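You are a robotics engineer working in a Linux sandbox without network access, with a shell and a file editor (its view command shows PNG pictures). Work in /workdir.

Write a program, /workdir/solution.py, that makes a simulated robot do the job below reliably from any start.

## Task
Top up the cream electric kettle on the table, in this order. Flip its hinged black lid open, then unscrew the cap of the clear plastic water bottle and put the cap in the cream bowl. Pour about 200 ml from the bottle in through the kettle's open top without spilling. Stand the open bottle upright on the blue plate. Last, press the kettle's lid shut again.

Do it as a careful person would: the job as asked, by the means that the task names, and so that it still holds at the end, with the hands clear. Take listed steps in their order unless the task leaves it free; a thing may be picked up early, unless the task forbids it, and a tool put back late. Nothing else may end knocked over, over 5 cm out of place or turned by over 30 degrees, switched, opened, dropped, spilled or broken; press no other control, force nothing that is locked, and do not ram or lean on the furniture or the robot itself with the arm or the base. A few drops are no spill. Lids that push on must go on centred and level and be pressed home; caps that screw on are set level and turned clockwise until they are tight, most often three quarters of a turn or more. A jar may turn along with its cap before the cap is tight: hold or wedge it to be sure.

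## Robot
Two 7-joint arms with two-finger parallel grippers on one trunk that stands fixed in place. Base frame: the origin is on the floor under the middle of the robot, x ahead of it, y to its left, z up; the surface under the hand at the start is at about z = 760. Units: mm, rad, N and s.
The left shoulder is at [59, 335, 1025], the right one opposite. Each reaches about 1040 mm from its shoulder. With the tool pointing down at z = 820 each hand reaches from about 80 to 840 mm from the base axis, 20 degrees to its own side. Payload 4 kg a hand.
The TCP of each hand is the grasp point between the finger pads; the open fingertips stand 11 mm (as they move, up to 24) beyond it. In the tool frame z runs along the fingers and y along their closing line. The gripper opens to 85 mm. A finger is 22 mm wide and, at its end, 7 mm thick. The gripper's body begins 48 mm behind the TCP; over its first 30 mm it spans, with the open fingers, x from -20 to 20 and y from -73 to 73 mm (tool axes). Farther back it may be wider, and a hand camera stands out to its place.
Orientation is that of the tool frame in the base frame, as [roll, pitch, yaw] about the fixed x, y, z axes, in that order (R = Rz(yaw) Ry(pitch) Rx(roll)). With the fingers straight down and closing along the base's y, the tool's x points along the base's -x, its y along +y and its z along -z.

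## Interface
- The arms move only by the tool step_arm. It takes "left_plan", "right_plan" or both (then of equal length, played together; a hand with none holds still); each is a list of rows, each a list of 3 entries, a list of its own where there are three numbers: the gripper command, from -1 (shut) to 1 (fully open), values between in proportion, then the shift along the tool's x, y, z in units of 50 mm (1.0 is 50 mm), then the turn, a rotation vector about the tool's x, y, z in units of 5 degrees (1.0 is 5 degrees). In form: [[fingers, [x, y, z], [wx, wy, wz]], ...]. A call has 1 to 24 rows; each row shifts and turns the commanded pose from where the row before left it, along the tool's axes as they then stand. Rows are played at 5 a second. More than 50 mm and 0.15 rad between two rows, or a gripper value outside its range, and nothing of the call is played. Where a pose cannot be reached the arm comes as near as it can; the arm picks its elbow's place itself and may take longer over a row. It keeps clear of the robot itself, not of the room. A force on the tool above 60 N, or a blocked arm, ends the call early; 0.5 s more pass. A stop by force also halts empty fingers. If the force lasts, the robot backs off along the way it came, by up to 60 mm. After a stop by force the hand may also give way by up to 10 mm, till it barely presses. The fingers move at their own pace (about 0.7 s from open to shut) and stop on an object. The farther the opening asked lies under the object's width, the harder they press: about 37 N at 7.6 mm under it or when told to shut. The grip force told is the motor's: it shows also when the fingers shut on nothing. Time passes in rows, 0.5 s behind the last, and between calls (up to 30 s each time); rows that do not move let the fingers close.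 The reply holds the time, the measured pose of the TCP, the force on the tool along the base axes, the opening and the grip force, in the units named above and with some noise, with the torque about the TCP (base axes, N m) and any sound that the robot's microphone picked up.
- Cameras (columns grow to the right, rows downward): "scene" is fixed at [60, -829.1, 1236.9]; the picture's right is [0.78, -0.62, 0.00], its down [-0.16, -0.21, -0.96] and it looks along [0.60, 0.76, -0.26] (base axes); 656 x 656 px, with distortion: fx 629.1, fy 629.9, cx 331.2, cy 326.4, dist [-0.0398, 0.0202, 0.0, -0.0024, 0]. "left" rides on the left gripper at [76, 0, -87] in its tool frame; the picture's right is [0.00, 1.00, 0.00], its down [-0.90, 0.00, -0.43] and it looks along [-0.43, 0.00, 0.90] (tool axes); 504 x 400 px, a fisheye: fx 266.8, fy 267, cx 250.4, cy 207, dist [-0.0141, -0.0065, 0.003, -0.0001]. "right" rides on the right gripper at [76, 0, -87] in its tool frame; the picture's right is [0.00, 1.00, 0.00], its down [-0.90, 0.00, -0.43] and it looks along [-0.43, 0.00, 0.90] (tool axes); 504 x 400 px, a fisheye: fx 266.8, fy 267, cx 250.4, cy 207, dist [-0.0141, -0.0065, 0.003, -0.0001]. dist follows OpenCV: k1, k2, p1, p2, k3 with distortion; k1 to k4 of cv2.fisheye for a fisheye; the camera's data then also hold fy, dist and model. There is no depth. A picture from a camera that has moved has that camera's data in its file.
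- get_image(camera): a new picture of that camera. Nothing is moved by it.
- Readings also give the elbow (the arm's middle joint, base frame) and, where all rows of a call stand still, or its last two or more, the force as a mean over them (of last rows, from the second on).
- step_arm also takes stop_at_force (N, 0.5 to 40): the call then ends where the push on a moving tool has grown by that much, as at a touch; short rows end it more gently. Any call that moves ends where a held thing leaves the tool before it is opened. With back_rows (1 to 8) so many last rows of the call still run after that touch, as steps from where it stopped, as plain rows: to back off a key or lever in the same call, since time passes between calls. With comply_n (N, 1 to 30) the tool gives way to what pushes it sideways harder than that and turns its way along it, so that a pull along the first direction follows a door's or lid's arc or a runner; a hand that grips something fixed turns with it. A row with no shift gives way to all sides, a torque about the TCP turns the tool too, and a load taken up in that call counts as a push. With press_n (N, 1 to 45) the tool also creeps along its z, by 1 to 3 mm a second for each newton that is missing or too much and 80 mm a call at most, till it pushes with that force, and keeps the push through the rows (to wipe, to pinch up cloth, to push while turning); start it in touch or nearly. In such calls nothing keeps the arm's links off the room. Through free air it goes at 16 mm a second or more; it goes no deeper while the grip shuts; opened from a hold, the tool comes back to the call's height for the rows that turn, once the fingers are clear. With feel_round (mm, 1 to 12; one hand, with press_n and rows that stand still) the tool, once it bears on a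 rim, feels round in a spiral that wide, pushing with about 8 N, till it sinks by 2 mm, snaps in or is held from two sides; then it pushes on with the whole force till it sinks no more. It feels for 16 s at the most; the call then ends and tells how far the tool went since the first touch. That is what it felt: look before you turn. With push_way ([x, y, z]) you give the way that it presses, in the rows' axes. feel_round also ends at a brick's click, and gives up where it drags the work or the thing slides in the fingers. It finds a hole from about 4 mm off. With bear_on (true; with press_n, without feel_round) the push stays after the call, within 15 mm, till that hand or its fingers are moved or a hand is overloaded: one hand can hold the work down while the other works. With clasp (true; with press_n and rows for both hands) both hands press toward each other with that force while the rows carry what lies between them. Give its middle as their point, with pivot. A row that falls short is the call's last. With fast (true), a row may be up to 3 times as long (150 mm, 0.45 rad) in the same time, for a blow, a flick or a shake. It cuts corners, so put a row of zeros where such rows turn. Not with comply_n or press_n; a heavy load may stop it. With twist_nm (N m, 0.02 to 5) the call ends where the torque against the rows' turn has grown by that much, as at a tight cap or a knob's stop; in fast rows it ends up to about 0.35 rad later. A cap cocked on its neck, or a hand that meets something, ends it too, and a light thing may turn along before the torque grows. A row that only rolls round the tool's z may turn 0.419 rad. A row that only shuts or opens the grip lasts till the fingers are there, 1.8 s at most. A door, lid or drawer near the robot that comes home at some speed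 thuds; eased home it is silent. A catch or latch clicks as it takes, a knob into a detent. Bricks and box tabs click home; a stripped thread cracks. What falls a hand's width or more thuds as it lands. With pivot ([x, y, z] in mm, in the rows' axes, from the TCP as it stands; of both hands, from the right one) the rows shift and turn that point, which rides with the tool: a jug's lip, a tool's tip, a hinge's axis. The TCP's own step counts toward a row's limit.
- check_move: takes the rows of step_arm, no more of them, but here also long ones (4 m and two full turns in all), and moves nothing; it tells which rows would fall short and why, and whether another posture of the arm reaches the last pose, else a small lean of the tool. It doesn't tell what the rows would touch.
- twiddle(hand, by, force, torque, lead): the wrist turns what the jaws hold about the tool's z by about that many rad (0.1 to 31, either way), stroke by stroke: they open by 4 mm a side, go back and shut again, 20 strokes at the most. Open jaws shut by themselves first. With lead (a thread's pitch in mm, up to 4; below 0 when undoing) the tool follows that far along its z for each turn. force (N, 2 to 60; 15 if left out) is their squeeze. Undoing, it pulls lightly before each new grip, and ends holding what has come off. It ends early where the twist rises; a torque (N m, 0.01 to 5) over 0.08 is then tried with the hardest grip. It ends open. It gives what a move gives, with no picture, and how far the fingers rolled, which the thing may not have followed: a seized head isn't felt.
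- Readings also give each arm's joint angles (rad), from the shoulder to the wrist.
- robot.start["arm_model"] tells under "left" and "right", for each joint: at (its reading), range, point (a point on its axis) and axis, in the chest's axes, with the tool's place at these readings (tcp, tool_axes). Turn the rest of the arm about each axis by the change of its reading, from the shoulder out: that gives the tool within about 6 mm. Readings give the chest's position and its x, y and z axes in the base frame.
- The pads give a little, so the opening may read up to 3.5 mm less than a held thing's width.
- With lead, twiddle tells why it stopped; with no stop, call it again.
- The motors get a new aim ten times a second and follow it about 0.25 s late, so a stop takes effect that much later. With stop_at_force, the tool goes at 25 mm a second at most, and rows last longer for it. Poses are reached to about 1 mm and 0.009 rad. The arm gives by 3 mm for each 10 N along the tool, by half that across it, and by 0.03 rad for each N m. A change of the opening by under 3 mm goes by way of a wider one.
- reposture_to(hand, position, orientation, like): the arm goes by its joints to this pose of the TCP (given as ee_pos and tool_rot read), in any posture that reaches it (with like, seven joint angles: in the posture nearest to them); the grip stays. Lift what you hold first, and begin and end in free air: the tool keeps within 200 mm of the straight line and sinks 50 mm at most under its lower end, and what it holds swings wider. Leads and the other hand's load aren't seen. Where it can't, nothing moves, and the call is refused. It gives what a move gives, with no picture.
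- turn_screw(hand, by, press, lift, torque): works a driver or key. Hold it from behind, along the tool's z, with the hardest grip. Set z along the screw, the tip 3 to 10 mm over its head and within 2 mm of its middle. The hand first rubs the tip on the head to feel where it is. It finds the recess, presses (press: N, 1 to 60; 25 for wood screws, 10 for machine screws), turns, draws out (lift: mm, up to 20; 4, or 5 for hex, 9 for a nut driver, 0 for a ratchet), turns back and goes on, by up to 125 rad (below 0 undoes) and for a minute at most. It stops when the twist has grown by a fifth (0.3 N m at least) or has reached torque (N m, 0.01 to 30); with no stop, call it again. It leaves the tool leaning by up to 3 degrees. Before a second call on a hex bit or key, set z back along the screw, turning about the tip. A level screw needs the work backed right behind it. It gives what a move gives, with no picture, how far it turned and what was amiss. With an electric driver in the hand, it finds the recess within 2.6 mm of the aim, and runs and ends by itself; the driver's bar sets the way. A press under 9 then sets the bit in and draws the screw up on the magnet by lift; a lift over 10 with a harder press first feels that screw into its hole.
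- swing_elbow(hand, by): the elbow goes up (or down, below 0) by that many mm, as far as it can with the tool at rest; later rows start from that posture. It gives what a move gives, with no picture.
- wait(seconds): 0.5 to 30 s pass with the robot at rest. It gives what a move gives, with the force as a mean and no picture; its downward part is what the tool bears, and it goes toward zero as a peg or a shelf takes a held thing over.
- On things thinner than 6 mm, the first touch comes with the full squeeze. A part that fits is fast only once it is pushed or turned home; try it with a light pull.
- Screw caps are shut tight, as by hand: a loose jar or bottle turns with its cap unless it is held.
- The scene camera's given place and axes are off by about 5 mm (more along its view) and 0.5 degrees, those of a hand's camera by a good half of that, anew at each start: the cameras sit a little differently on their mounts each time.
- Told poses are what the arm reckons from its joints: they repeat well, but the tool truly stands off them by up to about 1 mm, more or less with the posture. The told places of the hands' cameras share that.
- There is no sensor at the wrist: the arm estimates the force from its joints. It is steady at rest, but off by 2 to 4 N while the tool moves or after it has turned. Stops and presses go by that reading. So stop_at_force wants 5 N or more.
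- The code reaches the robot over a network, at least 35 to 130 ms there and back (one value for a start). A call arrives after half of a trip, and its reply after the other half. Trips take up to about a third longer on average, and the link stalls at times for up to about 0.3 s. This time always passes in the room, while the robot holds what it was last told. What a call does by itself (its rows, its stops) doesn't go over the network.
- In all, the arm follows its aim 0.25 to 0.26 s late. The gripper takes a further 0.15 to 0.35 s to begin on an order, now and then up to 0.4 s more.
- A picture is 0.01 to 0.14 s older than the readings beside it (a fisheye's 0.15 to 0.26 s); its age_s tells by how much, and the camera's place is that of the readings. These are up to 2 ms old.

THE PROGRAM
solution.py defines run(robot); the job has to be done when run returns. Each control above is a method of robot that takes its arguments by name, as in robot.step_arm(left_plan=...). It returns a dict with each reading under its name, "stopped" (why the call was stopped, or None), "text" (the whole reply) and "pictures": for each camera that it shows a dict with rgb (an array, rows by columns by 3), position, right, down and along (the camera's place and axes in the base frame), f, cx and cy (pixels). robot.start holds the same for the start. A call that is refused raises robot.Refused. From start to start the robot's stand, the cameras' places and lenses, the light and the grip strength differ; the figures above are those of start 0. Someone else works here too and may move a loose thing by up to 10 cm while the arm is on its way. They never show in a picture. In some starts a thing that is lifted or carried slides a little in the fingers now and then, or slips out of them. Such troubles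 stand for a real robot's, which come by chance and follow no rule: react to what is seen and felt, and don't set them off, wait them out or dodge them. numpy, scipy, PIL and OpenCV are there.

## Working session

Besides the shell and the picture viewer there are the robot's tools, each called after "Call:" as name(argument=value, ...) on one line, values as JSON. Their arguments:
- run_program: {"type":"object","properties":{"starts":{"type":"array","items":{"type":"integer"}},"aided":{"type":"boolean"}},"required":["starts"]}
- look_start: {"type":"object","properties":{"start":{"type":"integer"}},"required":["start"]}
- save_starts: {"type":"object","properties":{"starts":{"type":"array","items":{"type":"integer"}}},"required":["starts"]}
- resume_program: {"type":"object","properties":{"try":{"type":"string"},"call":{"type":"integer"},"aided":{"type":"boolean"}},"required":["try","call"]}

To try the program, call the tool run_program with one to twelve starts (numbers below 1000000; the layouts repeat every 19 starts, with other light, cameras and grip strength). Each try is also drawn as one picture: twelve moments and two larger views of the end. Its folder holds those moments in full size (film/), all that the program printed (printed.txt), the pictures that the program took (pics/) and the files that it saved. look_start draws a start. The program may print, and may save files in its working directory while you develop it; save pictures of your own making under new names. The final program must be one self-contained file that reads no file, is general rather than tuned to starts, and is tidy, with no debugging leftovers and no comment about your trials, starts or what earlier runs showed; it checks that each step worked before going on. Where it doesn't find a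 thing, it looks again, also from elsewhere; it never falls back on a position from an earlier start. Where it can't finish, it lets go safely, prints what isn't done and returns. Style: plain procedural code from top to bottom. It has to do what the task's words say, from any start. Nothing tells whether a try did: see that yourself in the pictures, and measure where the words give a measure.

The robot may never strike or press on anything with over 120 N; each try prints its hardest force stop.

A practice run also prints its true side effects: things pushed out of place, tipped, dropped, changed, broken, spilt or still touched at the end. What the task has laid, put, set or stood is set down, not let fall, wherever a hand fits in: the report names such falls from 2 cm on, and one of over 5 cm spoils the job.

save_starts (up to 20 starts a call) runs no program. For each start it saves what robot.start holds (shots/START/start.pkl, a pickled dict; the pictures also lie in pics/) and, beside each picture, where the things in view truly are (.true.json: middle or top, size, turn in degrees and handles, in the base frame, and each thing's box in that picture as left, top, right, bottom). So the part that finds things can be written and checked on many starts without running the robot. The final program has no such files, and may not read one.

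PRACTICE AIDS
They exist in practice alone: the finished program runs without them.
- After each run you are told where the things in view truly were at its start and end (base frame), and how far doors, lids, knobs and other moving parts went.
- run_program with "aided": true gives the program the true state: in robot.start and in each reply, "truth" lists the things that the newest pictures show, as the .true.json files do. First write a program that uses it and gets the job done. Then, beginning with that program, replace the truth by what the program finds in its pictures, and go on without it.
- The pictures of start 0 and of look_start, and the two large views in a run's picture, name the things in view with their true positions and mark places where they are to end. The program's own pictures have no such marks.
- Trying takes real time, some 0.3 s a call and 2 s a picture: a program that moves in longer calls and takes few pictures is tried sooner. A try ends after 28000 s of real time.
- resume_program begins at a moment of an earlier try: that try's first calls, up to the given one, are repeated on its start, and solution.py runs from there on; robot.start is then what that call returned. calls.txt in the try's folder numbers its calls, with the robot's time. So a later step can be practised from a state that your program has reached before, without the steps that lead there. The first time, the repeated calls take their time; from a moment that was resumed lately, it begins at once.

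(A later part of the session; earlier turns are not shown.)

View /workdir/pics/z.png

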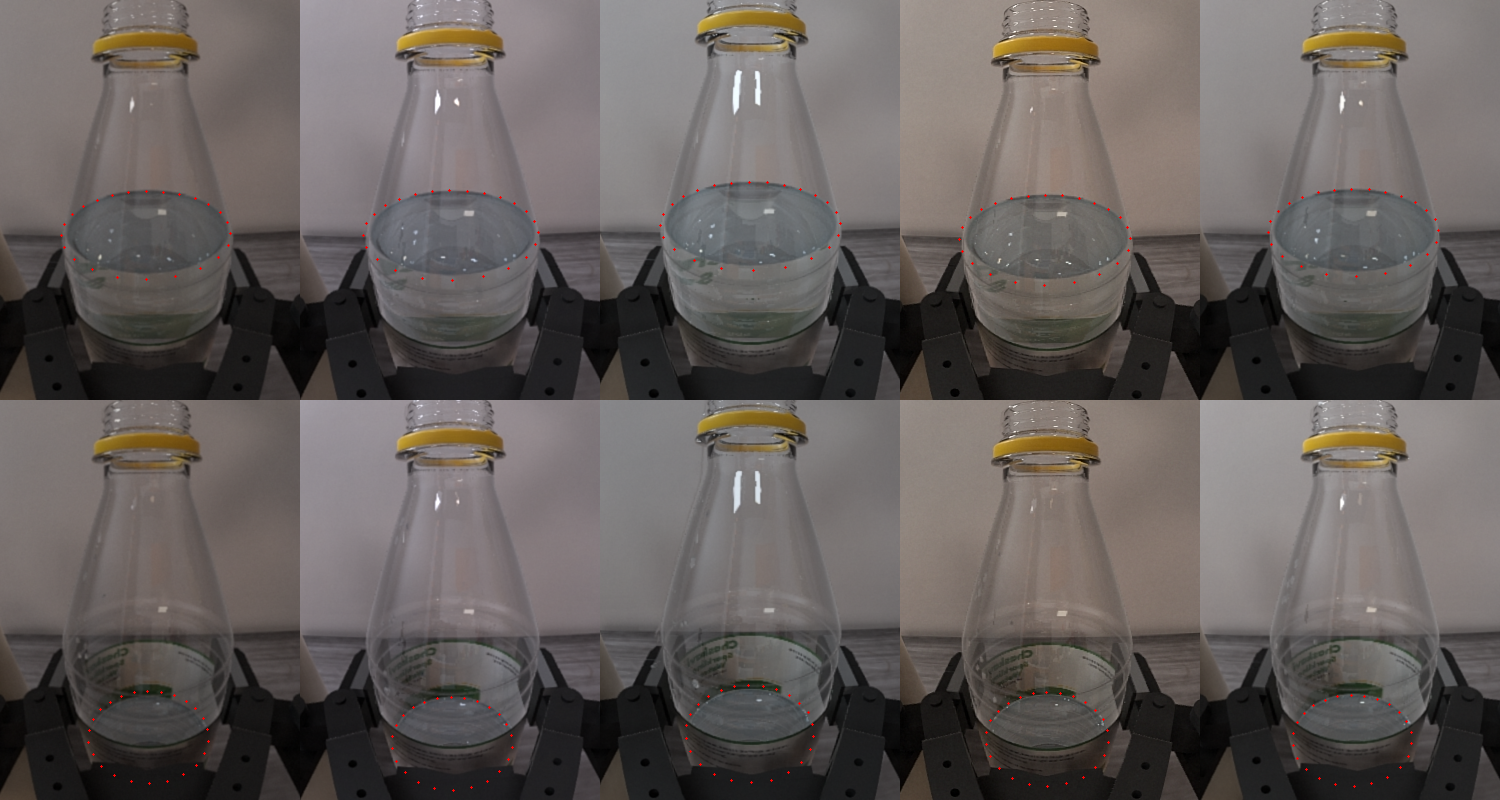

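```bash
cd /workdir; ls; ls runs | tail -5; wc dev/sol.py; awk 'length>120' dev/sol.py | wc -l; cat solution.py; sed -n 1,420p dev/sol.py
```

```text
dev
pics
runs
shots
solution.py
start0
021_start29
021_start30
021_start31
021_start32
021_start33
 1221  6523 52636 dev/sol.py
0
import sys; sys.path.insert(0,'/workdir/dev')
import wrap
def run(robot): wrap.run(robot,flow=True)
"""Top up the kettle from the water bottle.

The left hand works the kettle's lid and holds, pours and stands the bottle.
The right hand unscrews the cap, lays it in the bowl and then keeps watch.
Lengths are in mm, angles in degrees, volumes in ml, all in the base frame.
"""
from types import SimpleNamespace

import cv2
import numpy as np
from scipy.ndimage import map_coordinates, maximum_filter
from scipy.optimize import brentq, least_squares
from scipy.spatial.transform import Rotation

X, Y, Z = np.eye(3)
TABLE, NEAREST = 760.0, 200.0
POUR_ML = 200.0

# The kettle, measured from the middle of its foot; "back" is toward its handle.
RIM_HEIGHT, RIM_RADIUS, SPOUT_REACH = 196.0, 55.0, 74.0
HINGE_BACK, HINGE_HEIGHT = 62.0, 199.0
LID_MIDDLE, LID_RADIUS, LID_LENGTH, LID_OPEN = 60.8, 58.0, 103.8, 82.0
KNOB_OUT, KNOB_UP, KNOB_WIDTH = 75.0, 23.0, 24.0
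HANDLE_RADIUS = 11.0
HANDLE_BACK = [74, 82, 90, 98, 105, 111, 116, 120, 122, 123, 123, 124]
HANDLE_HEIGHT = [178, 178, 178, 177, 175, 170, 164, 155, 144, 132, 120, 108]

# The bottle: its inner radius over the height, its cap and the yellow ring under the cap.
PROFILE_HEIGHT = [0, 4, 10, 125, 133, 140, 150, 170, 190, 195, 213]
PROFILE_RADIUS = [24, 29, 31.4, 31.4, 31, 29.8, 27, 20, 12.5, 10.8, 10.8]
BOTTLE_HEIGHT, BOTTLE_WIDTH, HOLD_HEIGHT, CARRY_HEIGHT = 213.0, 64.0, 110.0, 9.0
CAP_RADIUS, CAP_TOP, CAP_GRIP, RING_HEIGHT, SEALED_HEIGHT = 15.7, 216.0, 17.0, 200.0, 207.0
# Heights from the middle and radii of the cap, of the ring, and of both together.
CAP_SHAPE = [(-6.5, CAP_RADIUS), (4.5, CAP_RADIUS), (6.5, 13.7)]
RING_SHAPE = [(-2.0, 15.1), (2.0, 15.1)]
SEALED_SHAPE = [(-9.0, CAP_RADIUS), (7.0, CAP_RADIUS), (9.0, 13.7)]

BOWL_RADIUS, BOWL_HEIGHT, BOWL_FLOOR = 75.0, 67.0, 8.0
PLATE_RADIUS, PLATE_HEIGHT, PLATE_FLOOR = 99.0, 19.0, 7.0
# The room that each thing takes up: radius at its foot, radius at its top, and height.
BULK = {"kettle": (90, 115, 310), "bowl": (45, BOWL_RADIUS, BOWL_HEIGHT),
        "plate": (65, PLATE_RADIUS, PLATE_HEIGHT), "bottle": (33, 33, CAP_TOP)}

# The robot.
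SHOULDER = {"left": np.array([59.0, 335.0, 1025.0]), "right": np.array([59.0, -335.0, 1025.0])}
UPPER_ARM, FOREARM, WRIST_BEHIND = 421.0, 314.0, 310.0
WRIST_CRAMPED, WRIST_NEAREST, WRIST_REACH, WRIST_BEND, LEVEL_REACH = 262.0, 295.0, 712.0, 113.0, 935.0
# Balls that enclose the half-open gripper, its camera and the wrist: place in the tool frame, and radius.
HAND_BALLS = np.array([[0, 28, 12, 11], [0, -28, 12, 11], [0, 37, -15, 14], [0, -37, -15, 14], [0, 48, -48, 20],
                       [0, -48, -48, 20], [0, 0, -62, 24], [76, 0, -87, 34], [0, 0, -125, 48], [0, 0, -200, 48]])
LAST_JOINT_SENSE = {"left": -1, "right": 1}
TRAVEL_HEIGHT = TABLE + 370
# Where each hand surveys the table from, as x, y and heading. The first is its place of rest.
LOOKOUTS = {"left": [(540, 230, 150), (500, 60, 135), (450, 380, 165), (590, 130, 140)],
            "right": [(430, -350, 165), (480, -130, 175), (430, -480, 145), (560, -300, 165)]}
LOOKOUT_HEIGHT, LOOKOUT_PITCH = TABLE + 440, 103.0
SURVEYED = {"left": ("kettle",), "right": ("bowl", "plate", "bottle")}
# Where the left wrist changes between bent down (False) and bent up (True): reach, pitch and posture.
CHANGEOVER_HEADING = -30.0
CHANGEOVER = {False: (480, 70, [0.5, 0.15, 0, 1.5, 0, 1.2, 0]), True: (680, 15, [0.5, 0.35, 0, 1.95, 0, -0.5, 0])}
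CAMERA_PLACE = np.array([76.3, 0.0, -86.4])
CAMERA_AXES = np.array([[0, -0.90283, -0.43], [1, 0, 0], [0, -0.43, 0.90283]])
FINGERTIP_ROW, LENS_RADIUS = 243, 282
# Edges of one half of the open gripper as its own camera sees them, in the tool frame.
GRIPPER_EDGES = np.array([
    [[9.5, 41.0, 7.4], [-3.4, 40.7, 6.8]], [[-10.3, 42.5, 5.9], [-8.8, 41.9, -23.6]],
    [[19.2, 29.6, -49.0], [18.2, 22.4, -57.4]], [[12.1, 21.6, -56.0], [12.3, 18.5, -53.4]],
    [[13.4, 14.4, -50.1], [13.4, 8.9, -50.1]], [[13.4, 7.3, -50.2], [13.5, 2.2, -51.6]],
    [[20.2, 31.2, -64.5], [19.9, 37.2, -57.5]], [[-9.1, 60.1, -44.2], [-8.8, 58.3, -57.1]],
    [[14.8, 68.1, -64.7], [14.5, 70.9, -45.1]], [[14.7, 70.6, -39.5], [14.7, 67.6, -36.6]],
    [[15.7, 65.3, -37.0], [15.5, 61.4, -37.9]], [[10.5, 62.9, -35.3], [10.5, 58.5, -33.7]],
    [[8.5, 55.1, -20.5], [9.2, 54.4, -8.2]]])

# The mouth's way during the pour: tilt, distance short of the kettle's middle, height over its rim.
POUR_TILT = [0, 30, 55, 72, 90]
POUR_SHORT = [150, 102, 46, 28, 26]
POUR_OVER = [BOTTLE_HEIGHT + CARRY_HEIGHT - RIM_HEIGHT, 76, 90, 66, 41]
POUR_LAG_ML = 35.0
SLIDE_LIMITS = [8.0, 4.5, 7.0]
# The left hand's way in to the bottle: distance behind and height over the grip, and pitch.
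BOTTLE_WAY = [(110, 170, 25), (80, 75, 30), (58, 15, 25), (35, 0, 0), (0, 0, 0)]


class Trouble(Exception):
    """A step that can't be finished."""


# ---------------------------------------------------------------- geometry

def turn(axis, degrees):
    return Rotation.from_rotvec(np.radians(degrees) * np.asarray(axis)).as_matrix()


def unit(vector):
    return vector / np.linalg.norm(vector, axis=-1, keepdims=True)


def toward(heading):
    return turn(Z, heading) @ X


def bearing(vector):
    return np.degrees(np.arctan2(vector[1], vector[0]))


def apart(a, b):
    return float(np.linalg.norm((a - b)[:2]))


def at_height(point, z):
    return np.array([point[0], point[1], z])


def off_line(point, a, b):
    """Level distance of a point from the stretch a to b."""
    share = np.clip((point - a)[:2] @ (b - a)[:2] / (apart(a, b) ** 2 + 1e-9), 0, 1)
    return apart(point, a + share * (b - a))


def tool_axes(heading, pitch):
    """The tool pointing along a heading with its camera on top, then pitched down."""
    return turn(Z, heading) @ turn(Y, pitch) @ np.column_stack([Z, -Y, X])


def heading_and_pitch(axes, near=0):
    """The inverse of tool_axes, with the heading within half a turn of the one given."""
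    heading = (bearing(axes[:, 1]) + 270 - near) % 360 - 180 + near
    return heading, (np.degrees(np.arctan2(axes[:, 0] @ toward(heading), axes[2, 0])) + 60) % 360 - 60


def twist_between(axes, goal_axes):
    return Rotation.from_matrix(axes.T @ goal_axes).as_rotvec(degrees=True)


def wrist_distance(hand, position, axes):
    return np.linalg.norm(position - WRIST_BEHIND * axes[:, 2] - SHOULDER[hand])


def leaned(hand, position, axes):
    """The axes, leaned toward the shoulder just as far as the arm needs to reach the position."""
    hinge = unit(np.cross(position - SHOULDER[hand], Z))
    for lean in range(0, 40, 2):
        if wrist_distance(hand, position, turn(hinge, lean) @ axes) < WRIST_REACH:
            break
    return turn(hinge, lean) @ axes


def eased(hand, position, axes):
    """The pose, shifted level just as far as it takes to keep the arm neither stretched nor folded."""
    wrist = position - WRIST_BEHIND * axes[:, 2] - SHOULDER[hand]
    least, most = (np.sqrt(max(limit ** 2 - wrist[2] ** 2, 0)) for limit in (WRIST_NEAREST, WRIST_REACH))
    out = np.linalg.norm(wrist[:2])
    return position + (np.clip(out, least, most) - out) * unit(at_height(wrist, 0)), axes


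def cramped(hand, position, axes):
    """Whether a pose folds the arm so far that its elbow would have to swing out sideways."""
    wrist = position - WRIST_BEHIND * axes[:, 2] - SHOULDER[hand]
    span = np.linalg.norm(wrist)
    dip = np.arccos(np.clip((span ** 2 + FOREARM ** 2 - UPPER_ARM ** 2) / (2 * span * FOREARM), -1, 1))
    forearm = turn(unit(np.cross(Z, wrist)), np.degrees(dip)) @ unit(wrist)
    return span < WRIST_CRAMPED or forearm @ axes[:, 2] < np.cos(np.radians(WRIST_BEND))


def circle(centre, radius, axes=np.eye(3), count=48):
    angle = np.linspace(0, 2 * np.pi, count, endpoint=False)
    return centre + radius * (np.outer(np.cos(angle), axes[:, 0]) + np.outer(np.sin(angle), axes[:, 1]))


def lid_frame(kettle, angle):
    """The hinge and the lid's axes (back, across, up) of a kettle given as x, y, handle's heading."""
    hinge = at_height(kettle, TABLE + HINGE_HEIGHT) + HINGE_BACK * toward(kettle[2])
    return hinge, turn(Z, kettle[2]) @ turn(Y, angle)


def knob_pose(kettle, angle, standoff):
    """The tool's pose square to the lid, so far from the middle of its knob."""
    (hinge, axes), (_, shut) = lid_frame(kettle, angle), lid_frame(kettle, 0)
    offset = np.array([-KNOB_OUT, 0, KNOB_UP + standoff])
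    return hinge + axes @ offset, axes @ shut.T @ leaned("left", hinge + shut @ offset, tool_axes(kettle[2], 90))


# ---------------------------------------------------------------- water in the bottle

def bottle_slices():
    height = np.arange(0.5, BOTTLE_HEIGHT)
    return height, np.interp(height, PROFILE_HEIGHT, PROFILE_RADIUS)


def volume_upright(level):
    height, radius = bottle_slices()
    return np.sum(np.pi * radius ** 2 * np.clip(level - height + 0.5, 0, 1)) / 1000


def volume_kept(tilt):
    """What stays under the lip of the tilted bottle."""
    height, radius = bottle_slices()
    surface = (BOTTLE_HEIGHT - height) / np.tan(np.radians(tilt)) - PROFILE_RADIUS[-1]
    wet = np.clip(surface / radius, -1, 1)
    return np.sum(radius ** 2 * (np.arccos(-wet) + wet * np.sqrt(1 - wet ** 2))) / 1000


def tilt_keeping(volume):
    return brentq(lambda tilt: volume_kept(tilt) - np.clip(volume, 30, 490), 45, 110)


# ---------------------------------------------------------------- pictures

def project(view, points):
    """Pixels of points in a hand camera's fisheye picture."""
    local = (points - view.position) @ view.axes
    aside = np.hypot(local[..., 0], local[..., 1]) + 1e-9
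    angle = np.arctan2(aside, local[..., 2])
    bent = angle * (1 + sum(k * angle ** (2 * i + 2) for i, k in enumerate(view.dist)))
    return view.centre + view.focal * local[..., :2] * (bent / aside)[..., None]


def ray(view, pixel):
    flat = (np.asarray(pixel, float) - view.centre) / view.focal
    straight = cv2.fisheye.undistortPoints(flat.reshape(1, 1, 2), np.eye(3), view.dist)
    return view.axes @ unit(np.append(straight.ravel(), 1))


def in_sight(view, pixels):
    """Which pixels lie within the picture and clear of the hand's own fingers."""
    column, row = pixels[..., 0], pixels[..., 1]
    return ((column > 3) & (column < view.rgb.shape[1] - 4) & (row > 3) & (row < FINGERTIP_ROW)
            & (np.linalg.norm(pixels - view.centre, axis=-1) < LENS_RADIUS))


def sample(image, pixels):
    return map_coordinates(image, [pixels[..., 1], pixels[..., 0]], order=1, mode="nearest")


def make_view(picture, mount):
    """A picture with its colour cast taken out and its camera's place put right by the mount's error."""
    rgb = cv2.GaussianBlur(picture["rgb"].astype(np.float32), (0, 0), 0.8)
    lit = rgb[:FINGERTIP_ROW][rgb[:FINGERTIP_ROW].mean(2) > 40]
    if len(lit):
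        rgb = rgb / np.median(lit / lit.mean(1, keepdims=True), axis=0)
    tool = np.column_stack([picture["right"], picture["down"], picture["along"]]) @ CAMERA_AXES.T
    return SimpleNamespace(
        rgb=rgb, position=picture["position"] + tool @ mount[:3], axes=tool @ turn(mount[3:], 1) @ CAMERA_AXES,
        centre=np.array([picture["cx"], picture["cy"]]), focal=np.array([picture["f"], picture["fy"]]),
        dist=np.asarray(picture["dist"], float))


def darkness(view):
    return -np.log(view.rgb.max(2) + 8)


def yellowness(view):
    return (view.rgb[..., :2].min(2) - view.rgb[..., 2]) / (view.rgb[..., 0] + 20)


def blueness(view):
    return (view.rgb[..., 2] - view.rgb[..., 0]) / (view.rgb[..., 2] + 20)


def loop_edges(view, loops):
    """Pixels and outward normals along closed outlines."""
    pixels, normals = [], []
    for loop in loops:
        points = project(view, loop)
        along = unit(np.roll(points, -1, 0) - np.roll(points, 1, 0))
        normal = along[:, ::-1] * [1, -1]
        pixels.append(points)
        normals.append(normal * np.sign(np.sum(normal * (points - points.mean(0)))))
    return np.concatenate(pixels), np.concatenate(normals)


def fit_edges(image, edges, guess, spread, reaches, contrast, usable):
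    """Fit a model's outline to where the image falls off outward.

    edges(values) gives the outline's pixels and normals. Returns the values, the share of the
    usable outline that lies on an edge, and the share of the outline that is usable.
    """
    values = np.array(guess, float)
    for reach in reaches:
        pixels, normals = edges(values)
        steps = np.arange(-reach - 1, reach + 1.1, 0.5)
        profile = sample(image, pixels[:, None] + normals[:, None] * steps[:, None])
        fall, steps = profile[:, :-4] - profile[:, 4:], steps[2:-2]
        near_best = np.abs(steps - steps[fall.argmax(1)][:, None]) <= 1.5
        weight = np.clip(fall - 0.7 * fall.max(1, keepdims=True), 0, None) * near_best + 1e-9
        found = pixels + normals * (weight @ steps / weight.sum(1))[:, None]
        seen = usable(pixels)
        good = seen & (fall.max(1) > contrast)

        def misses(trial):
            return np.r_[np.sum((edges(trial)[0] - found) * normals, 1) * good / 0.7, (trial - guess) / spread]

        values = least_squares(misses, values, loss="cauchy", f_scale=max(1.5, reach / 4)).x
    on_edge = good & (np.abs(misses(values)[:len(good)]) < 1.15 * reach)
    return values, on_edge.sum() / max(seen.sum(), 1), seen.mean()


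def find_mount(picture):
    """How a hand camera sits on its mount, from where it sees its own open gripper."""
    view = make_view(picture, np.zeros(6))
    ends = np.concatenate([GRIPPER_EDGES, (GRIPPER_EDGES * [1, -1, 1])[:, ::-1]])
    along = np.repeat(ends[:, 1] - ends[:, 0], 6, axis=0)
    points = np.repeat(ends[:, 0], 6, axis=0) + along * np.tile(np.linspace(0, 1, 6), len(ends))[:, None]

    def edges(mount):
        view.position, view.axes = CAMERA_PLACE + mount[:3], turn(mount[3:], 1) @ CAMERA_AXES
        pixels = project(view, points)
        return pixels, unit(project(view, points + 0.01 * along) - pixels)[:, ::-1] * [-1, 1]

    mount, share, _ = fit_edges(darkness(view), edges, np.zeros(6), np.repeat([2.5, 0.3], 3), (22, 14, 7, 3, 2),
                                0.1, lambda pixels: pixels[:, 1] < view.rgb.shape[0] - 2)
    return mount if share > 0.65 else None


def round_candidates(view, image, radius, z, contrast):
    """The likeliest middles of a level disc of that radius and height that stands out in the image."""
    step, count = 2.0, 32
    xs, ys = np.meshgrid(np.arange(200, 980, step), np.arange(-700, 700, step))
    pixels = project(view, np.stack([xs, ys, np.full_like(xs, z)], -1))
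    flat = np.where(in_sight(view, pixels), sample(image, pixels), np.nan)
    score = np.zeros_like(flat)
    for way in circle(np.zeros(3), 1 / step, count=count)[:, 1::-1]:
        inside, outside = (np.roll(flat, -np.round(way * r).astype(int), (0, 1)) for r in (radius - 6, radius + 6))
        score += np.nan_to_num(np.clip((inside - outside) / contrast, -0.5, 1)) / count
    score = cv2.GaussianBlur(score, (0, 0), 1.5)
    peaks = np.argwhere((score == maximum_filter(score, 21)) & (score > 0.3))
    peaks = sorted(map(tuple, peaks), key=lambda peak: -score[peak])[:3]
    return [np.array([xs[peak], ys[peak], z]) for peak in peaks]


def find_dish(view, image, radius, height, contrast, least):
    """The middle of the foot of a round dish of which at least that share stands out in the image, or None."""
    best, best_share = None, least
    for guess in round_candidates(view, image, radius, TABLE + height, 2 * contrast):
        place, share, seen = fit_edges(
            image, lambda xy: loop_edges(view, [circle(at_height(xy, TABLE + height), radius)]),
            guess[:2], 20, (6, 3), contrast / 2, lambda pixels: in_sight(view, pixels))
        inner, outer = (project(view, circle(at_height(place, TABLE + height), size * radius)) for size in (0.85, 1.1))
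        filled = (sample(image, inner) - sample(image, outer) > contrast)[in_sight(view, outer)]
        if seen > 0.55 and filled.mean() > least and share > best_share:
            best, best_share = at_height(place, TABLE), share
    return best


def find_bowl(view):
    creaminess = np.minimum(yellowness(view), 0.3) - 0.1 * darkness(view)
    return find_dish(view, creaminess, BOWL_RADIUS, BOWL_HEIGHT, 0.06, 0.65)


def find_plate(view):
    return find_dish(view, np.maximum(blueness(view), 0), PLATE_RADIUS, PLATE_HEIGHT, 0.15, 0.35)


def kettle_loops(view, kettle, angle):
    """Outlines of the kettle's dark parts: the lid, and the handle or else the open top."""
    hinge, axes = lid_frame(kettle, angle)
    lid = circle(np.array([-LID_MIDDLE, 0, 1]), LID_RADIUS)
    lid = lid[lid[:, 0] < -12]
    lid[:, 0] = np.maximum(lid[:, 0], -LID_LENGTH)
    if angle == 0:
        spine = at_height(kettle, TABLE) + np.outer(HANDLE_BACK, toward(kettle[2])) + np.outer(HANDLE_HEIGHT, Z)
        across = HANDLE_RADIUS * unit(np.cross(np.gradient(spine, axis=0), spine - view.position))
        other = np.concatenate([spine + across, (spine - across)[::-1]])
    else:
        top = circle(RIM_HEIGHT * Z, RIM_RADIUS)
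        spout = top[:, 0] < -0.82 * RIM_RADIUS
        top[spout, 0] = np.interp(np.abs(top[spout, 1]), [0, 8, 32], [-SPOUT_REACH, 3 - SPOUT_REACH, -45])
        other = at_height(kettle, TABLE) + top @ turn(Z, kettle[2]).T
    return [hinge + lid @ axes.T, other]


def fit_kettle(view, guess, angle, parts=2):
    """How well the outline of a kettle near the guess fits with its lid at that angle, and the kettle."""
    nearness = max(1, 300 / np.linalg.norm(at_height(guess, TABLE + RIM_HEIGHT) - view.position))
    spread = np.array([10, 10, 8, 0.3] if parts > 1 else [10, 10, 0.3, 3])
    # The whole open kettle is seen from afar, where blur takes about a pixel off a dark outline.
    blur = 0.9 if angle and parts > 1 else 0

    def edges(trial):
        pixels, normals = loop_edges(view, [loop + trial[3] * Z for loop in kettle_loops(view, trial, angle)[:parts]])
        return pixels - blur * normals, normals

    kettle, share, seen = fit_edges(darkness(view), edges, np.append(guess, 0), spread,
                                    nearness * np.array([9, 5, 2]), 0.15, lambda pixels: in_sight(view, pixels))
    return share if seen > 0.55 else 0, kettle[:3]


def find_kettle(view, last, angle):
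    """The kettle with its lid at that angle, as x, y and the heading of its handle; or None.

    From above it is sought all over the table. From the side only the open lid of the last known kettle is.
    """
    dark, from_above = darkness(view), view.position[2] > TABLE + RIM_HEIGHT + 100

    def standing_out(kettle):
        pixels, normals = loop_edges(view, kettle_loops(view, kettle, angle))
        fall = sample(dark, pixels - 4 * normals) - sample(dark, pixels + 4 * normals)
        return np.sum(np.clip(fall, -0.2, 0.4) * in_sight(view, pixels))

    fits = [fit_kettle(view, last, angle, 1 + from_above)] if last is not None and (from_above or angle) else []
    if from_above and not any(share > 0.75 for share, _ in fits):
        for middle in round_candidates(view, dark, RIM_RADIUS + 1, TABLE + RIM_HEIGHT + 2, 0.5):
            for quarter in np.arange(-90, 270, 3).reshape(4, -1):
                guess = max((at_height(middle, heading) for heading in quarter), key=standing_out)
                fits.append(fit_kettle(view, guess, angle))
    share, kettle = max(fits, key=lambda fit: fit[0], default=(0, None))
    return kettle if share > 0.55 else None


def yellow_patches(view):
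    """The convex outlines of patches of the cap's yellow, as cut out at several strengths of colour."""
    yellow, hulls = yellowness(view), []
    for least in (0.33, 0.42, 0.52, 0.2, 0.12):
        mask = cv2.morphologyEx((yellow > least).astype(np.uint8), cv2.MORPH_CLOSE, np.ones((7, 7)))
        for contour in cv2.findContours(mask, cv2.RETR_EXTERNAL, cv2.CHAIN_APPROX_NONE)[0]:
            hull, (left, top, width, height) = cv2.convexHull(contour), cv2.boundingRect(contour)
            if cv2.contourArea(hull) > 40 and yellow[top:top + height, left:left + width].max() > 0.33:
                hulls.append(hull[:, 0])
    return [hull for hull in hulls if in_sight(view, hull).mean() > 0.7]
```

```bash
cd /workdir; sed -n 420,830p dev/sol.py
```

```text
def fit_yellow(view, hull, shape, guess, spread, axes):
    """The middle of a turned shape that has this outline, or None if it doesn't fit."""
    rims = np.concatenate([circle(height * axes[:, 2], radius, axes) for height, radius in shape])
    ways = circle(np.zeros(3), 1, count=16)[:, :2]
    outline = (hull @ ways.T).max(0) + 0.5

    def extents(middle):
        return project(view, middle + rims) @ ways.T

    outermost = rims[extents(guess).argmax(0)]
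    away = np.cross(axes[:, 2], np.cross(guess - view.position, axes[:, 2]))
    shown = (outermost @ axes[:, 2] > 0) | (outermost @ away < 0)

    def misses(middle):
        return np.r_[(extents(middle).max(0) - outline)[shown], (middle - guess) / spread]

    middle = least_squares(misses, guess, loss="soft_l1").x
    fits = np.percentile(np.abs(misses(middle)[:-3]), 75) < 0.8 + 0.04 * np.ptp(hull, axis=0).max()
    return middle if fits else None


def place_by_width(view, hull):
    """Where a patch lies if it is as wide as the cap."""
    (left, top), (right, bottom) = hull.min(0) - 0.5, hull.max(0) + 0.5
    sides = np.array([ray(view, [column, (top + bottom) / 2]) for column in (left, right)])
    return view.position + unit(sides.sum(0)) * 2 * CAP_RADIUS / np.linalg.norm(sides[0] - sides[1])


def find_yellow(view, shape, z, slack):
    """Middles of upright yellow things of that shape which lie at about the level z."""
    found = []
    for hull in yellow_patches(view):
        guess = place_by_width(view, hull)
        way = unit(guess - view.position)
        if abs(guess[2] - z) > 10 + slack + 0.25 * abs(view.position[2] - z):
            continue
        if way[2] < -0.3:
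            guess = view.position + way * (z - view.position[2]) / way[2]
        middle = fit_yellow(view, hull, shape, at_height(guess, z), np.array([30, 30, slack]), np.eye(3))
        if middle is not None and middle[0] > NEAREST and all(apart(middle, other) > 25 for other in found):
            found.append(middle)
    return found


def find_bottle(view, capped, floor):
    """The middle of the foot of the bottle standing at that level, or None."""
    shape, height = (SEALED_SHAPE, SEALED_HEIGHT) if capped else (RING_SHAPE, RING_HEIGHT)
    found = find_yellow(view, shape, floor + height, 0.3)
    return at_height(found[0], floor) if found else None


def find_cap(view):
    """The middle of the loose cap, or None."""
    found = find_yellow(view, CAP_SHAPE, TABLE + 9, 0.3)
    return found[0] if found else None


def find_ring(view, expected, axes):
    """The middle of the open bottle's ring near an expected place, or None."""
    for hull in yellow_patches(view):
        guess = place_by_width(view, hull)
        if np.linalg.norm(guess - expected) < 50:
            ring = fit_yellow(view, hull, RING_SHAPE, guess, 30, axes)
            if ring is not None:
                return ring
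    return None


def water_level(view, foot, up):
    """The height of the water in the upright bottle, from where its far wall turns bluish; or None."""
    away = unit(np.cross(up, np.cross(foot - view.position, up)))
    height, angle = np.meshgrid(np.arange(175, 45, -0.5), np.radians(np.arange(-30, 31, 3)), indexing="ij")
    radius = np.interp(height, PROFILE_HEIGHT, PROFILE_RADIUS)[..., None]
    wall = (foot + height[..., None] * up
            + radius * (np.cos(angle)[..., None] * away + np.sin(angle)[..., None] * np.cross(up, away)))
    tint = np.median(sample(np.clip(blueness(view), -0.1, 0.15), project(view, wall)), axis=1)
    span = 14
    rise = [np.mean(tint[i:i + span]) - np.median(tint[i - span:i]) for i in range(span, len(tint) - span)]
    best = int(np.argmax(rise))
    return height[best + span, 0] if rise[best] > 0.02 else None


# ---------------------------------------------------------------- moving

def pose(job, hand):
    axes = Rotation.from_euler("xyz", job.reading[hand + "_tool_rot"]).as_matrix()
    return np.array(job.reading[hand + "_ee_pos"]), axes


def plan(job, hand, path):
    """The rows that take a hand through a list of poses, one row each."""
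    steps = zip([pose(job, hand)] + path, path)
    return {hand + "_plan": [
        [job.fingers[hand], (axes.T @ (goal - position) / 50).tolist(), (twist_between(axes, goal_axes) / 5).tolist()]
        for (position, axes), (goal, goal_axes) in steps]}


def in_reach(job, hand, path):
    return (not any(cramped(hand, position, axes) for position, axes in path[1:])
            and "fall short" not in job.robot.check_move(**plan(job, hand, path))["text"])


def follow(job, hand, path, step=45, swing=8, touch=None):
    """Lead a hand through a list of poses, by at most so many mm and degrees a row.

    With touch it stops where it meets a push of so many newtons, and tells whether it did.
    """
    while path:
        poses = [pose(job, hand)]
        for goal, goal_axes in path:
            position, axes = poses[-1]
            twist = twist_between(axes, goal_axes)
            count = int(max(np.linalg.norm(goal - position) / step, np.linalg.norm(twist) / swing)) + 1
            poses += [(position + (goal - position) * share, axes @ turn(twist, share))
                      for share in np.arange(1, count + 1) / count]
        now, path = poses[1:25], poses[25:]
        job.reading = job.robot.step_arm(**plan(job, hand, now), **({"stop_at_force": touch} if touch else {}))
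        check_holds(job)
        if job.reading["stopped"] and touch:
            return True
        if job.reading["stopped"] or np.linalg.norm(pose(job, hand)[0] - now[-1][0]) > (40 if path else 10):
            raise Trouble(f"the {hand} hand did not get through: {job.reading['stopped'] or 'out of reach'}")
    return False


def check_holds(job):
    for hand, name in job.held.items():
        if name and job.reading[hand + "_finger_gap"] < 18:
            job.held[hand] = None
            raise Trouble(f"the {name} has left the {hand} hand")


def shift(job, hand, offset, step=20, touch=None):
    position, axes = pose(job, hand)
    return follow(job, hand, [(position + offset, axes)], step, touch=touch)


def route(job, hand, goal, goal_axes):
    """A path over everything on the table to a pose, turning the way round that the wrist allows."""
    position, axes = pose(job, hand)
    roll = LAST_JOINT_SENSE[hand] * np.degrees(job.reading[hand + "_joint angles"][6])
    heading, pitch = heading_and_pitch(axes, bearing(position - SHOULDER[hand]) + roll)
    last_heading, last_pitch = heading_and_pitch(goal_axes, bearing(goal - SHOULDER[hand]))
    hanging = [[heading, 90], [last_heading, 90]] if abs(last_heading - heading) > 45 else []
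    corners = np.array([[heading, pitch], *hanging, [last_heading, last_pitch]])
    turned = np.cumsum(np.r_[0, np.linalg.norm(np.diff(corners, axis=0), axis=1) + 1e-6])
    first, last = (at_height(point, max(point[2], TRAVEL_HEIGHT)) for point in (position, goal))
    count = int(max(turned[-1] / 23, apart(first, last) / 130)) + 1
    path = [eased(hand, first, axes)]
    for share in np.arange(1, count + 1) / count:
        angles = [np.interp(share * turned[-1], turned, corners[:, i]) for i in (0, 1)]
        path.append(eased(hand, first + share * (last - first), tool_axes(*angles)))
    return path + [(goal, goal_axes)]


def travel(job, hand, goal, goal_axes):
    position, axes = pose(job, hand)
    if np.linalg.norm(goal - position) > 4 or np.linalg.norm(twist_between(axes, goal_axes)) > 2:
        follow(job, hand, route(job, hand, goal, goal_axes))


def changeover_pose(up):
    reach, pitch, _ = CHANGEOVER[up]
    position = at_height(SHOULDER["left"], TRAVEL_HEIGHT + 10) + reach * toward(CHANGEOVER_HEADING)
    return position, tool_axes(CHANGEOVER_HEADING, pitch)


def bend_wrist(job, up):
    """Have the left wrist bent up, for work from the side, or down, for work from above."""
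    if job.wrist_up != up:
        travel(job, "left", *changeover_pose(not up))
        position, axes = changeover_pose(up)
        job.reading = job.robot.reposture_to(
            hand="left", position=position.tolist(), orientation=Rotation.from_matrix(axes).as_euler("xyz").tolist(),
            like=CHANGEOVER[up][2])
        if np.linalg.norm(pose(job, "left")[0] - position) > 10:
            raise Trouble("the left arm has not changed its posture")
        job.wrist_up = up


def to_lookout(job, hand, number=0):
    if hand == "left":
        bend_wrist(job, False)
    x, y, heading = LOOKOUTS[hand][number]
    travel(job, hand, np.array([x, y, LOOKOUT_HEIGHT]), tool_axes(heading, LOOKOUT_PITCH))


def set_fingers(job, hand, gap):
    job.fingers[hand] = float(np.clip(gap / 42.5 - 1, -1, 1))
    job.reading = job.robot.step_arm(**{hand + "_plan": [[job.fingers[hand], [0, 0, 0], [0, 0, 0]]]})


def grip(job, hand, name, width, gap=0):
    set_fingers(job, hand, gap)
    if abs(job.reading[hand + "_finger_gap"] - width) > 5:
        set_fingers(job, hand, width + 21)
        raise Trouble(f"the {hand} hand missed the {name}")
    job.held[hand] = name


def release(job, hand, gap):
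    job.held[hand] = None
    set_fingers(job, hand, gap)


def lower(job, hand, goal, axes, slack):
    """Lower what a hand holds till it stands; True if that is with the tool at most the slack over the goal."""
    over = np.clip(pose(job, hand)[0][2] - goal[2], 0, slack + 6)
    if follow(job, hand, [(goal + over * Z, axes)], 12, touch=12):
        return False
    for _ in range(2):
        touched = follow(job, hand, [(goal - 16 * Z, axes)], 3, touch=6)
        if not touched or pose(job, hand)[0][2] < goal[2] + 3:
            break
    return touched and pose(job, hand)[0][2] < goal[2] + slack


# ---------------------------------------------------------------- looking

def look(job, hand):
    job.reading = job.robot.wait(seconds=0.5)
    check_holds(job)
    return make_view(job.robot.get_image(camera=hand)["pictures"][hand], job.mounts[hand])


def spot(job, view, name):
    """Look for a thing in a view. If it is there, note its place and return True."""
    if name == "kettle":
        place = find_kettle(view, job.places.get(name), job.lid)
    elif name == "bottle":
        place = find_bottle(view, job.capped, job.places.get(name, TABLE * Z)[2])
    else:
        place = {"cap": find_cap, "bowl": find_bowl, "plate": find_plate}[name](view)
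    if place is None or name == "bowl" and apart(place, job.places["kettle"]) < BOWL_RADIUS:
        return False
    job.places[name] = place
    return True


def stays(job, view, name, slack):
    """Whether a view shows a thing within the slack of where it was last seen."""
    before = job.places[name]
    return spot(job, view, name) and np.linalg.norm(job.places[name] - before) < slack


def search(job, hand, name):
    """Find a thing from where the hand is, or else from one of its lookouts."""
    if spot(job, look(job, hand), name):
        return
    for number in range(len(LOOKOUTS[hand])):
        to_lookout(job, hand, number)
        if spot(job, look(job, hand), name):
            return
    raise Trouble(f"the {name} is nowhere to be seen")


def close_in(job, hand, name, make_way):
    """Close in on a thing along the poses that make_way gives, with a look before each stage.

    If the thing has been moved meanwhile, the hand draws back and starts anew.
    """
    for _ in range(6):
        planned, way, passed = job.places[name], make_way(job), []
        travel(job, hand, *way[0])
        try:
            for position, axes in way[1:]:
                passed.append(pose(job, hand))
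                if not stays(job, look(job, hand), name, 15):
                    break
                if follow(job, hand, [(position + at_height(job.places[name] - planned, 0), axes)], 10, 3, touch=15):
                    raise Trouble(f"something is in the way to the {name}")
            else:
                passed = []
                return
        finally:
            follow(job, hand, passed[::-1], 30)
        search(job, hand, name)
    raise Trouble(f"the {name} can't be kept in sight")


def survey(job):
    """Learn how the hand cameras sit, and where the things are."""
    for hand in LOOKOUTS:
        mount = find_mount(job.robot.start["pictures"][hand])
        for number in range(len(LOOKOUTS[hand])):
            if mount is None:
                to_lookout(job, hand, number)
                mount = find_mount(job.robot.get_image(camera=hand)["pictures"][hand])
        if mount is not None:
            job.mounts[hand] = mount
        to_lookout(job, hand)
    for hand, names in SURVEYED.items():
        view = look(job, hand)
        for name in names:
            if not spot(job, view, name):
                search(job, hand, name)
        to_lookout(job, hand)


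def room_at(job, point, names):
    """The free space between a point and the nearest of these things."""
    return min(apart(point, job.places[name]) - BULK[name][1] for name in names)


def hand_room(job, position, axes, names):
    """The free space between a hand in that pose and the nearest of these things."""
    balls, gaps = position + HAND_BALLS[:, :3] @ axes.T, []
    for name in names:
        (foot, top, height), offsets = BULK[name], balls - at_height(job.places[name], TABLE)
        aside = np.linalg.norm(offsets[:, :2], axis=1) - np.interp(offsets[:, 2], [0, height], [foot, top])
        gaps.append(np.maximum(aside, offsets[:, 2] - height) - HAND_BALLS[:, 3])
    return np.min(gaps)


def free_spot(job, near, names, suits=lambda point: True):
    """The nearest spot amid the things on the table that suits and has room from those named."""
    known = np.array([place[:2] for place in job.places.values()] + [job.picked_up_at[:2]])
    for distance in range(0, 300, 10):
        for point in circle(at_height(near, TABLE), distance):
            amid = np.all((point[:2] >= known.min(0) - 40) & (point[:2] <= known.max(0)))
            if amid and room_at(job, point, names) > 40 and suits(point):
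                return point
    raise Trouble("there is no free spot on the table")


# ---------------------------------------------------------------- the lid

def knob_way(job):
    bend_wrist(job, False)
    return [knob_pose(job.places["kettle"], job.lid, standoff) for standoff in (105, 48, 13)]


def to_watch(job):
    """Bring the right camera to where it faces the kettle's spout and open lid, high over the bottle."""
    kettle = job.places["kettle"]
    heading = kettle[2] - 15
    travel(job, "right", at_height(kettle, TRAVEL_HEIGHT + 20) - 280 * toward(heading), tool_axes(heading, 40))


def swing_lid(job, angle):
    """Take the lid by its knob, swing it to that angle, let go and see that it stays."""
    if job.lid_in_doubt:
        to_watch(job)
        job.lid = 0 if find_kettle(look(job, "right"), job.places["kettle"], LID_OPEN) is None else LID_OPEN
    to_lookout(job, "right")
    if job.lid == angle:
        return
    set_fingers(job, "left", 45)
    close_in(job, "left", "kettle", knob_way)
    job.lid_in_doubt = True
    grip(job, "left", "knob", KNOB_WIDTH, KNOB_WIDTH - 10)
    (hinge, axes), (position, tool) = lid_frame(job.places["kettle"], 0), pose(job, "left")
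    swing = angle - job.lid - 2 * np.sign(angle - job.lid)
    turns = [turn(axes[:, 1], swing * share) for share in np.sin(np.linspace(0, np.pi / 2, 25)[1:]) ** 2]
    follow(job, "left", [(hinge + matrix @ (position - hinge), matrix @ tool) for matrix in turns])
    pressed = angle > 0 or shift(job, "left", -12 * Z, 2, touch=8)
    job.lid = angle
    release(job, "left", 45)
    follow(job, "left", knob_way(job)[1::-1], 20)
    if not (pressed and stays(job, look(job, "left"), "kettle", 25)):
        raise Trouble("the lid has not stayed " + ("open" if angle else "shut"))
    job.lid_in_doubt = False


def open_lid(job):
    swing_lid(job, LID_OPEN)


def shut_lid(job):
    swing_lid(job, 0)


# ---------------------------------------------------------------- the bottle

def side_headings(job, foot):
    """Headings along which the level left hand has room at a bottle's place, the best first."""
    def room(heading):
        knuckles, wrist = (foot - behind * toward(heading) for behind in (45, WRIST_BEHIND + 50))
        return min(off_line(job.places["kettle"], knuckles, wrist) - 140,
                   off_line(job.places["bowl"], knuckles, wrist) - 95)

    straight = bearing(foot - SHOULDER["left"])
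    headings = [heading for heading in straight + np.arange(-50, 56, 5) if room(heading) > 0]
    return sorted(headings, key=lambda heading: 0.5 * abs(heading - straight) - min(room(heading), 40))


def way_in(point, heading):
    return [(point - behind * toward(heading) + over * Z, tool_axes(heading, pitch))
            for behind, over, pitch in BOTTLE_WAY]


def bottle_way(job):
    bend_wrist(job, True)
    for heading in side_headings(job, job.places["bottle"]):
        way = way_in(job.places["bottle"] + HOLD_HEIGHT * Z, heading)
        if in_reach(job, "left", route(job, "left", *way[0]) + way[1:]):
            return way
    raise Trouble("the bottle is out of reach")


def grip_bottle(job):
    grip(job, "left", "bottle", BOTTLE_WIDTH)
    job.ring = (RING_HEIGHT - HOLD_HEIGHT) * X


def hold_bottle(job):
    """Take the standing bottle from the side, unless the left hand has it already."""
    if job.held["left"] is None:
        to_lookout(job, "right")
```

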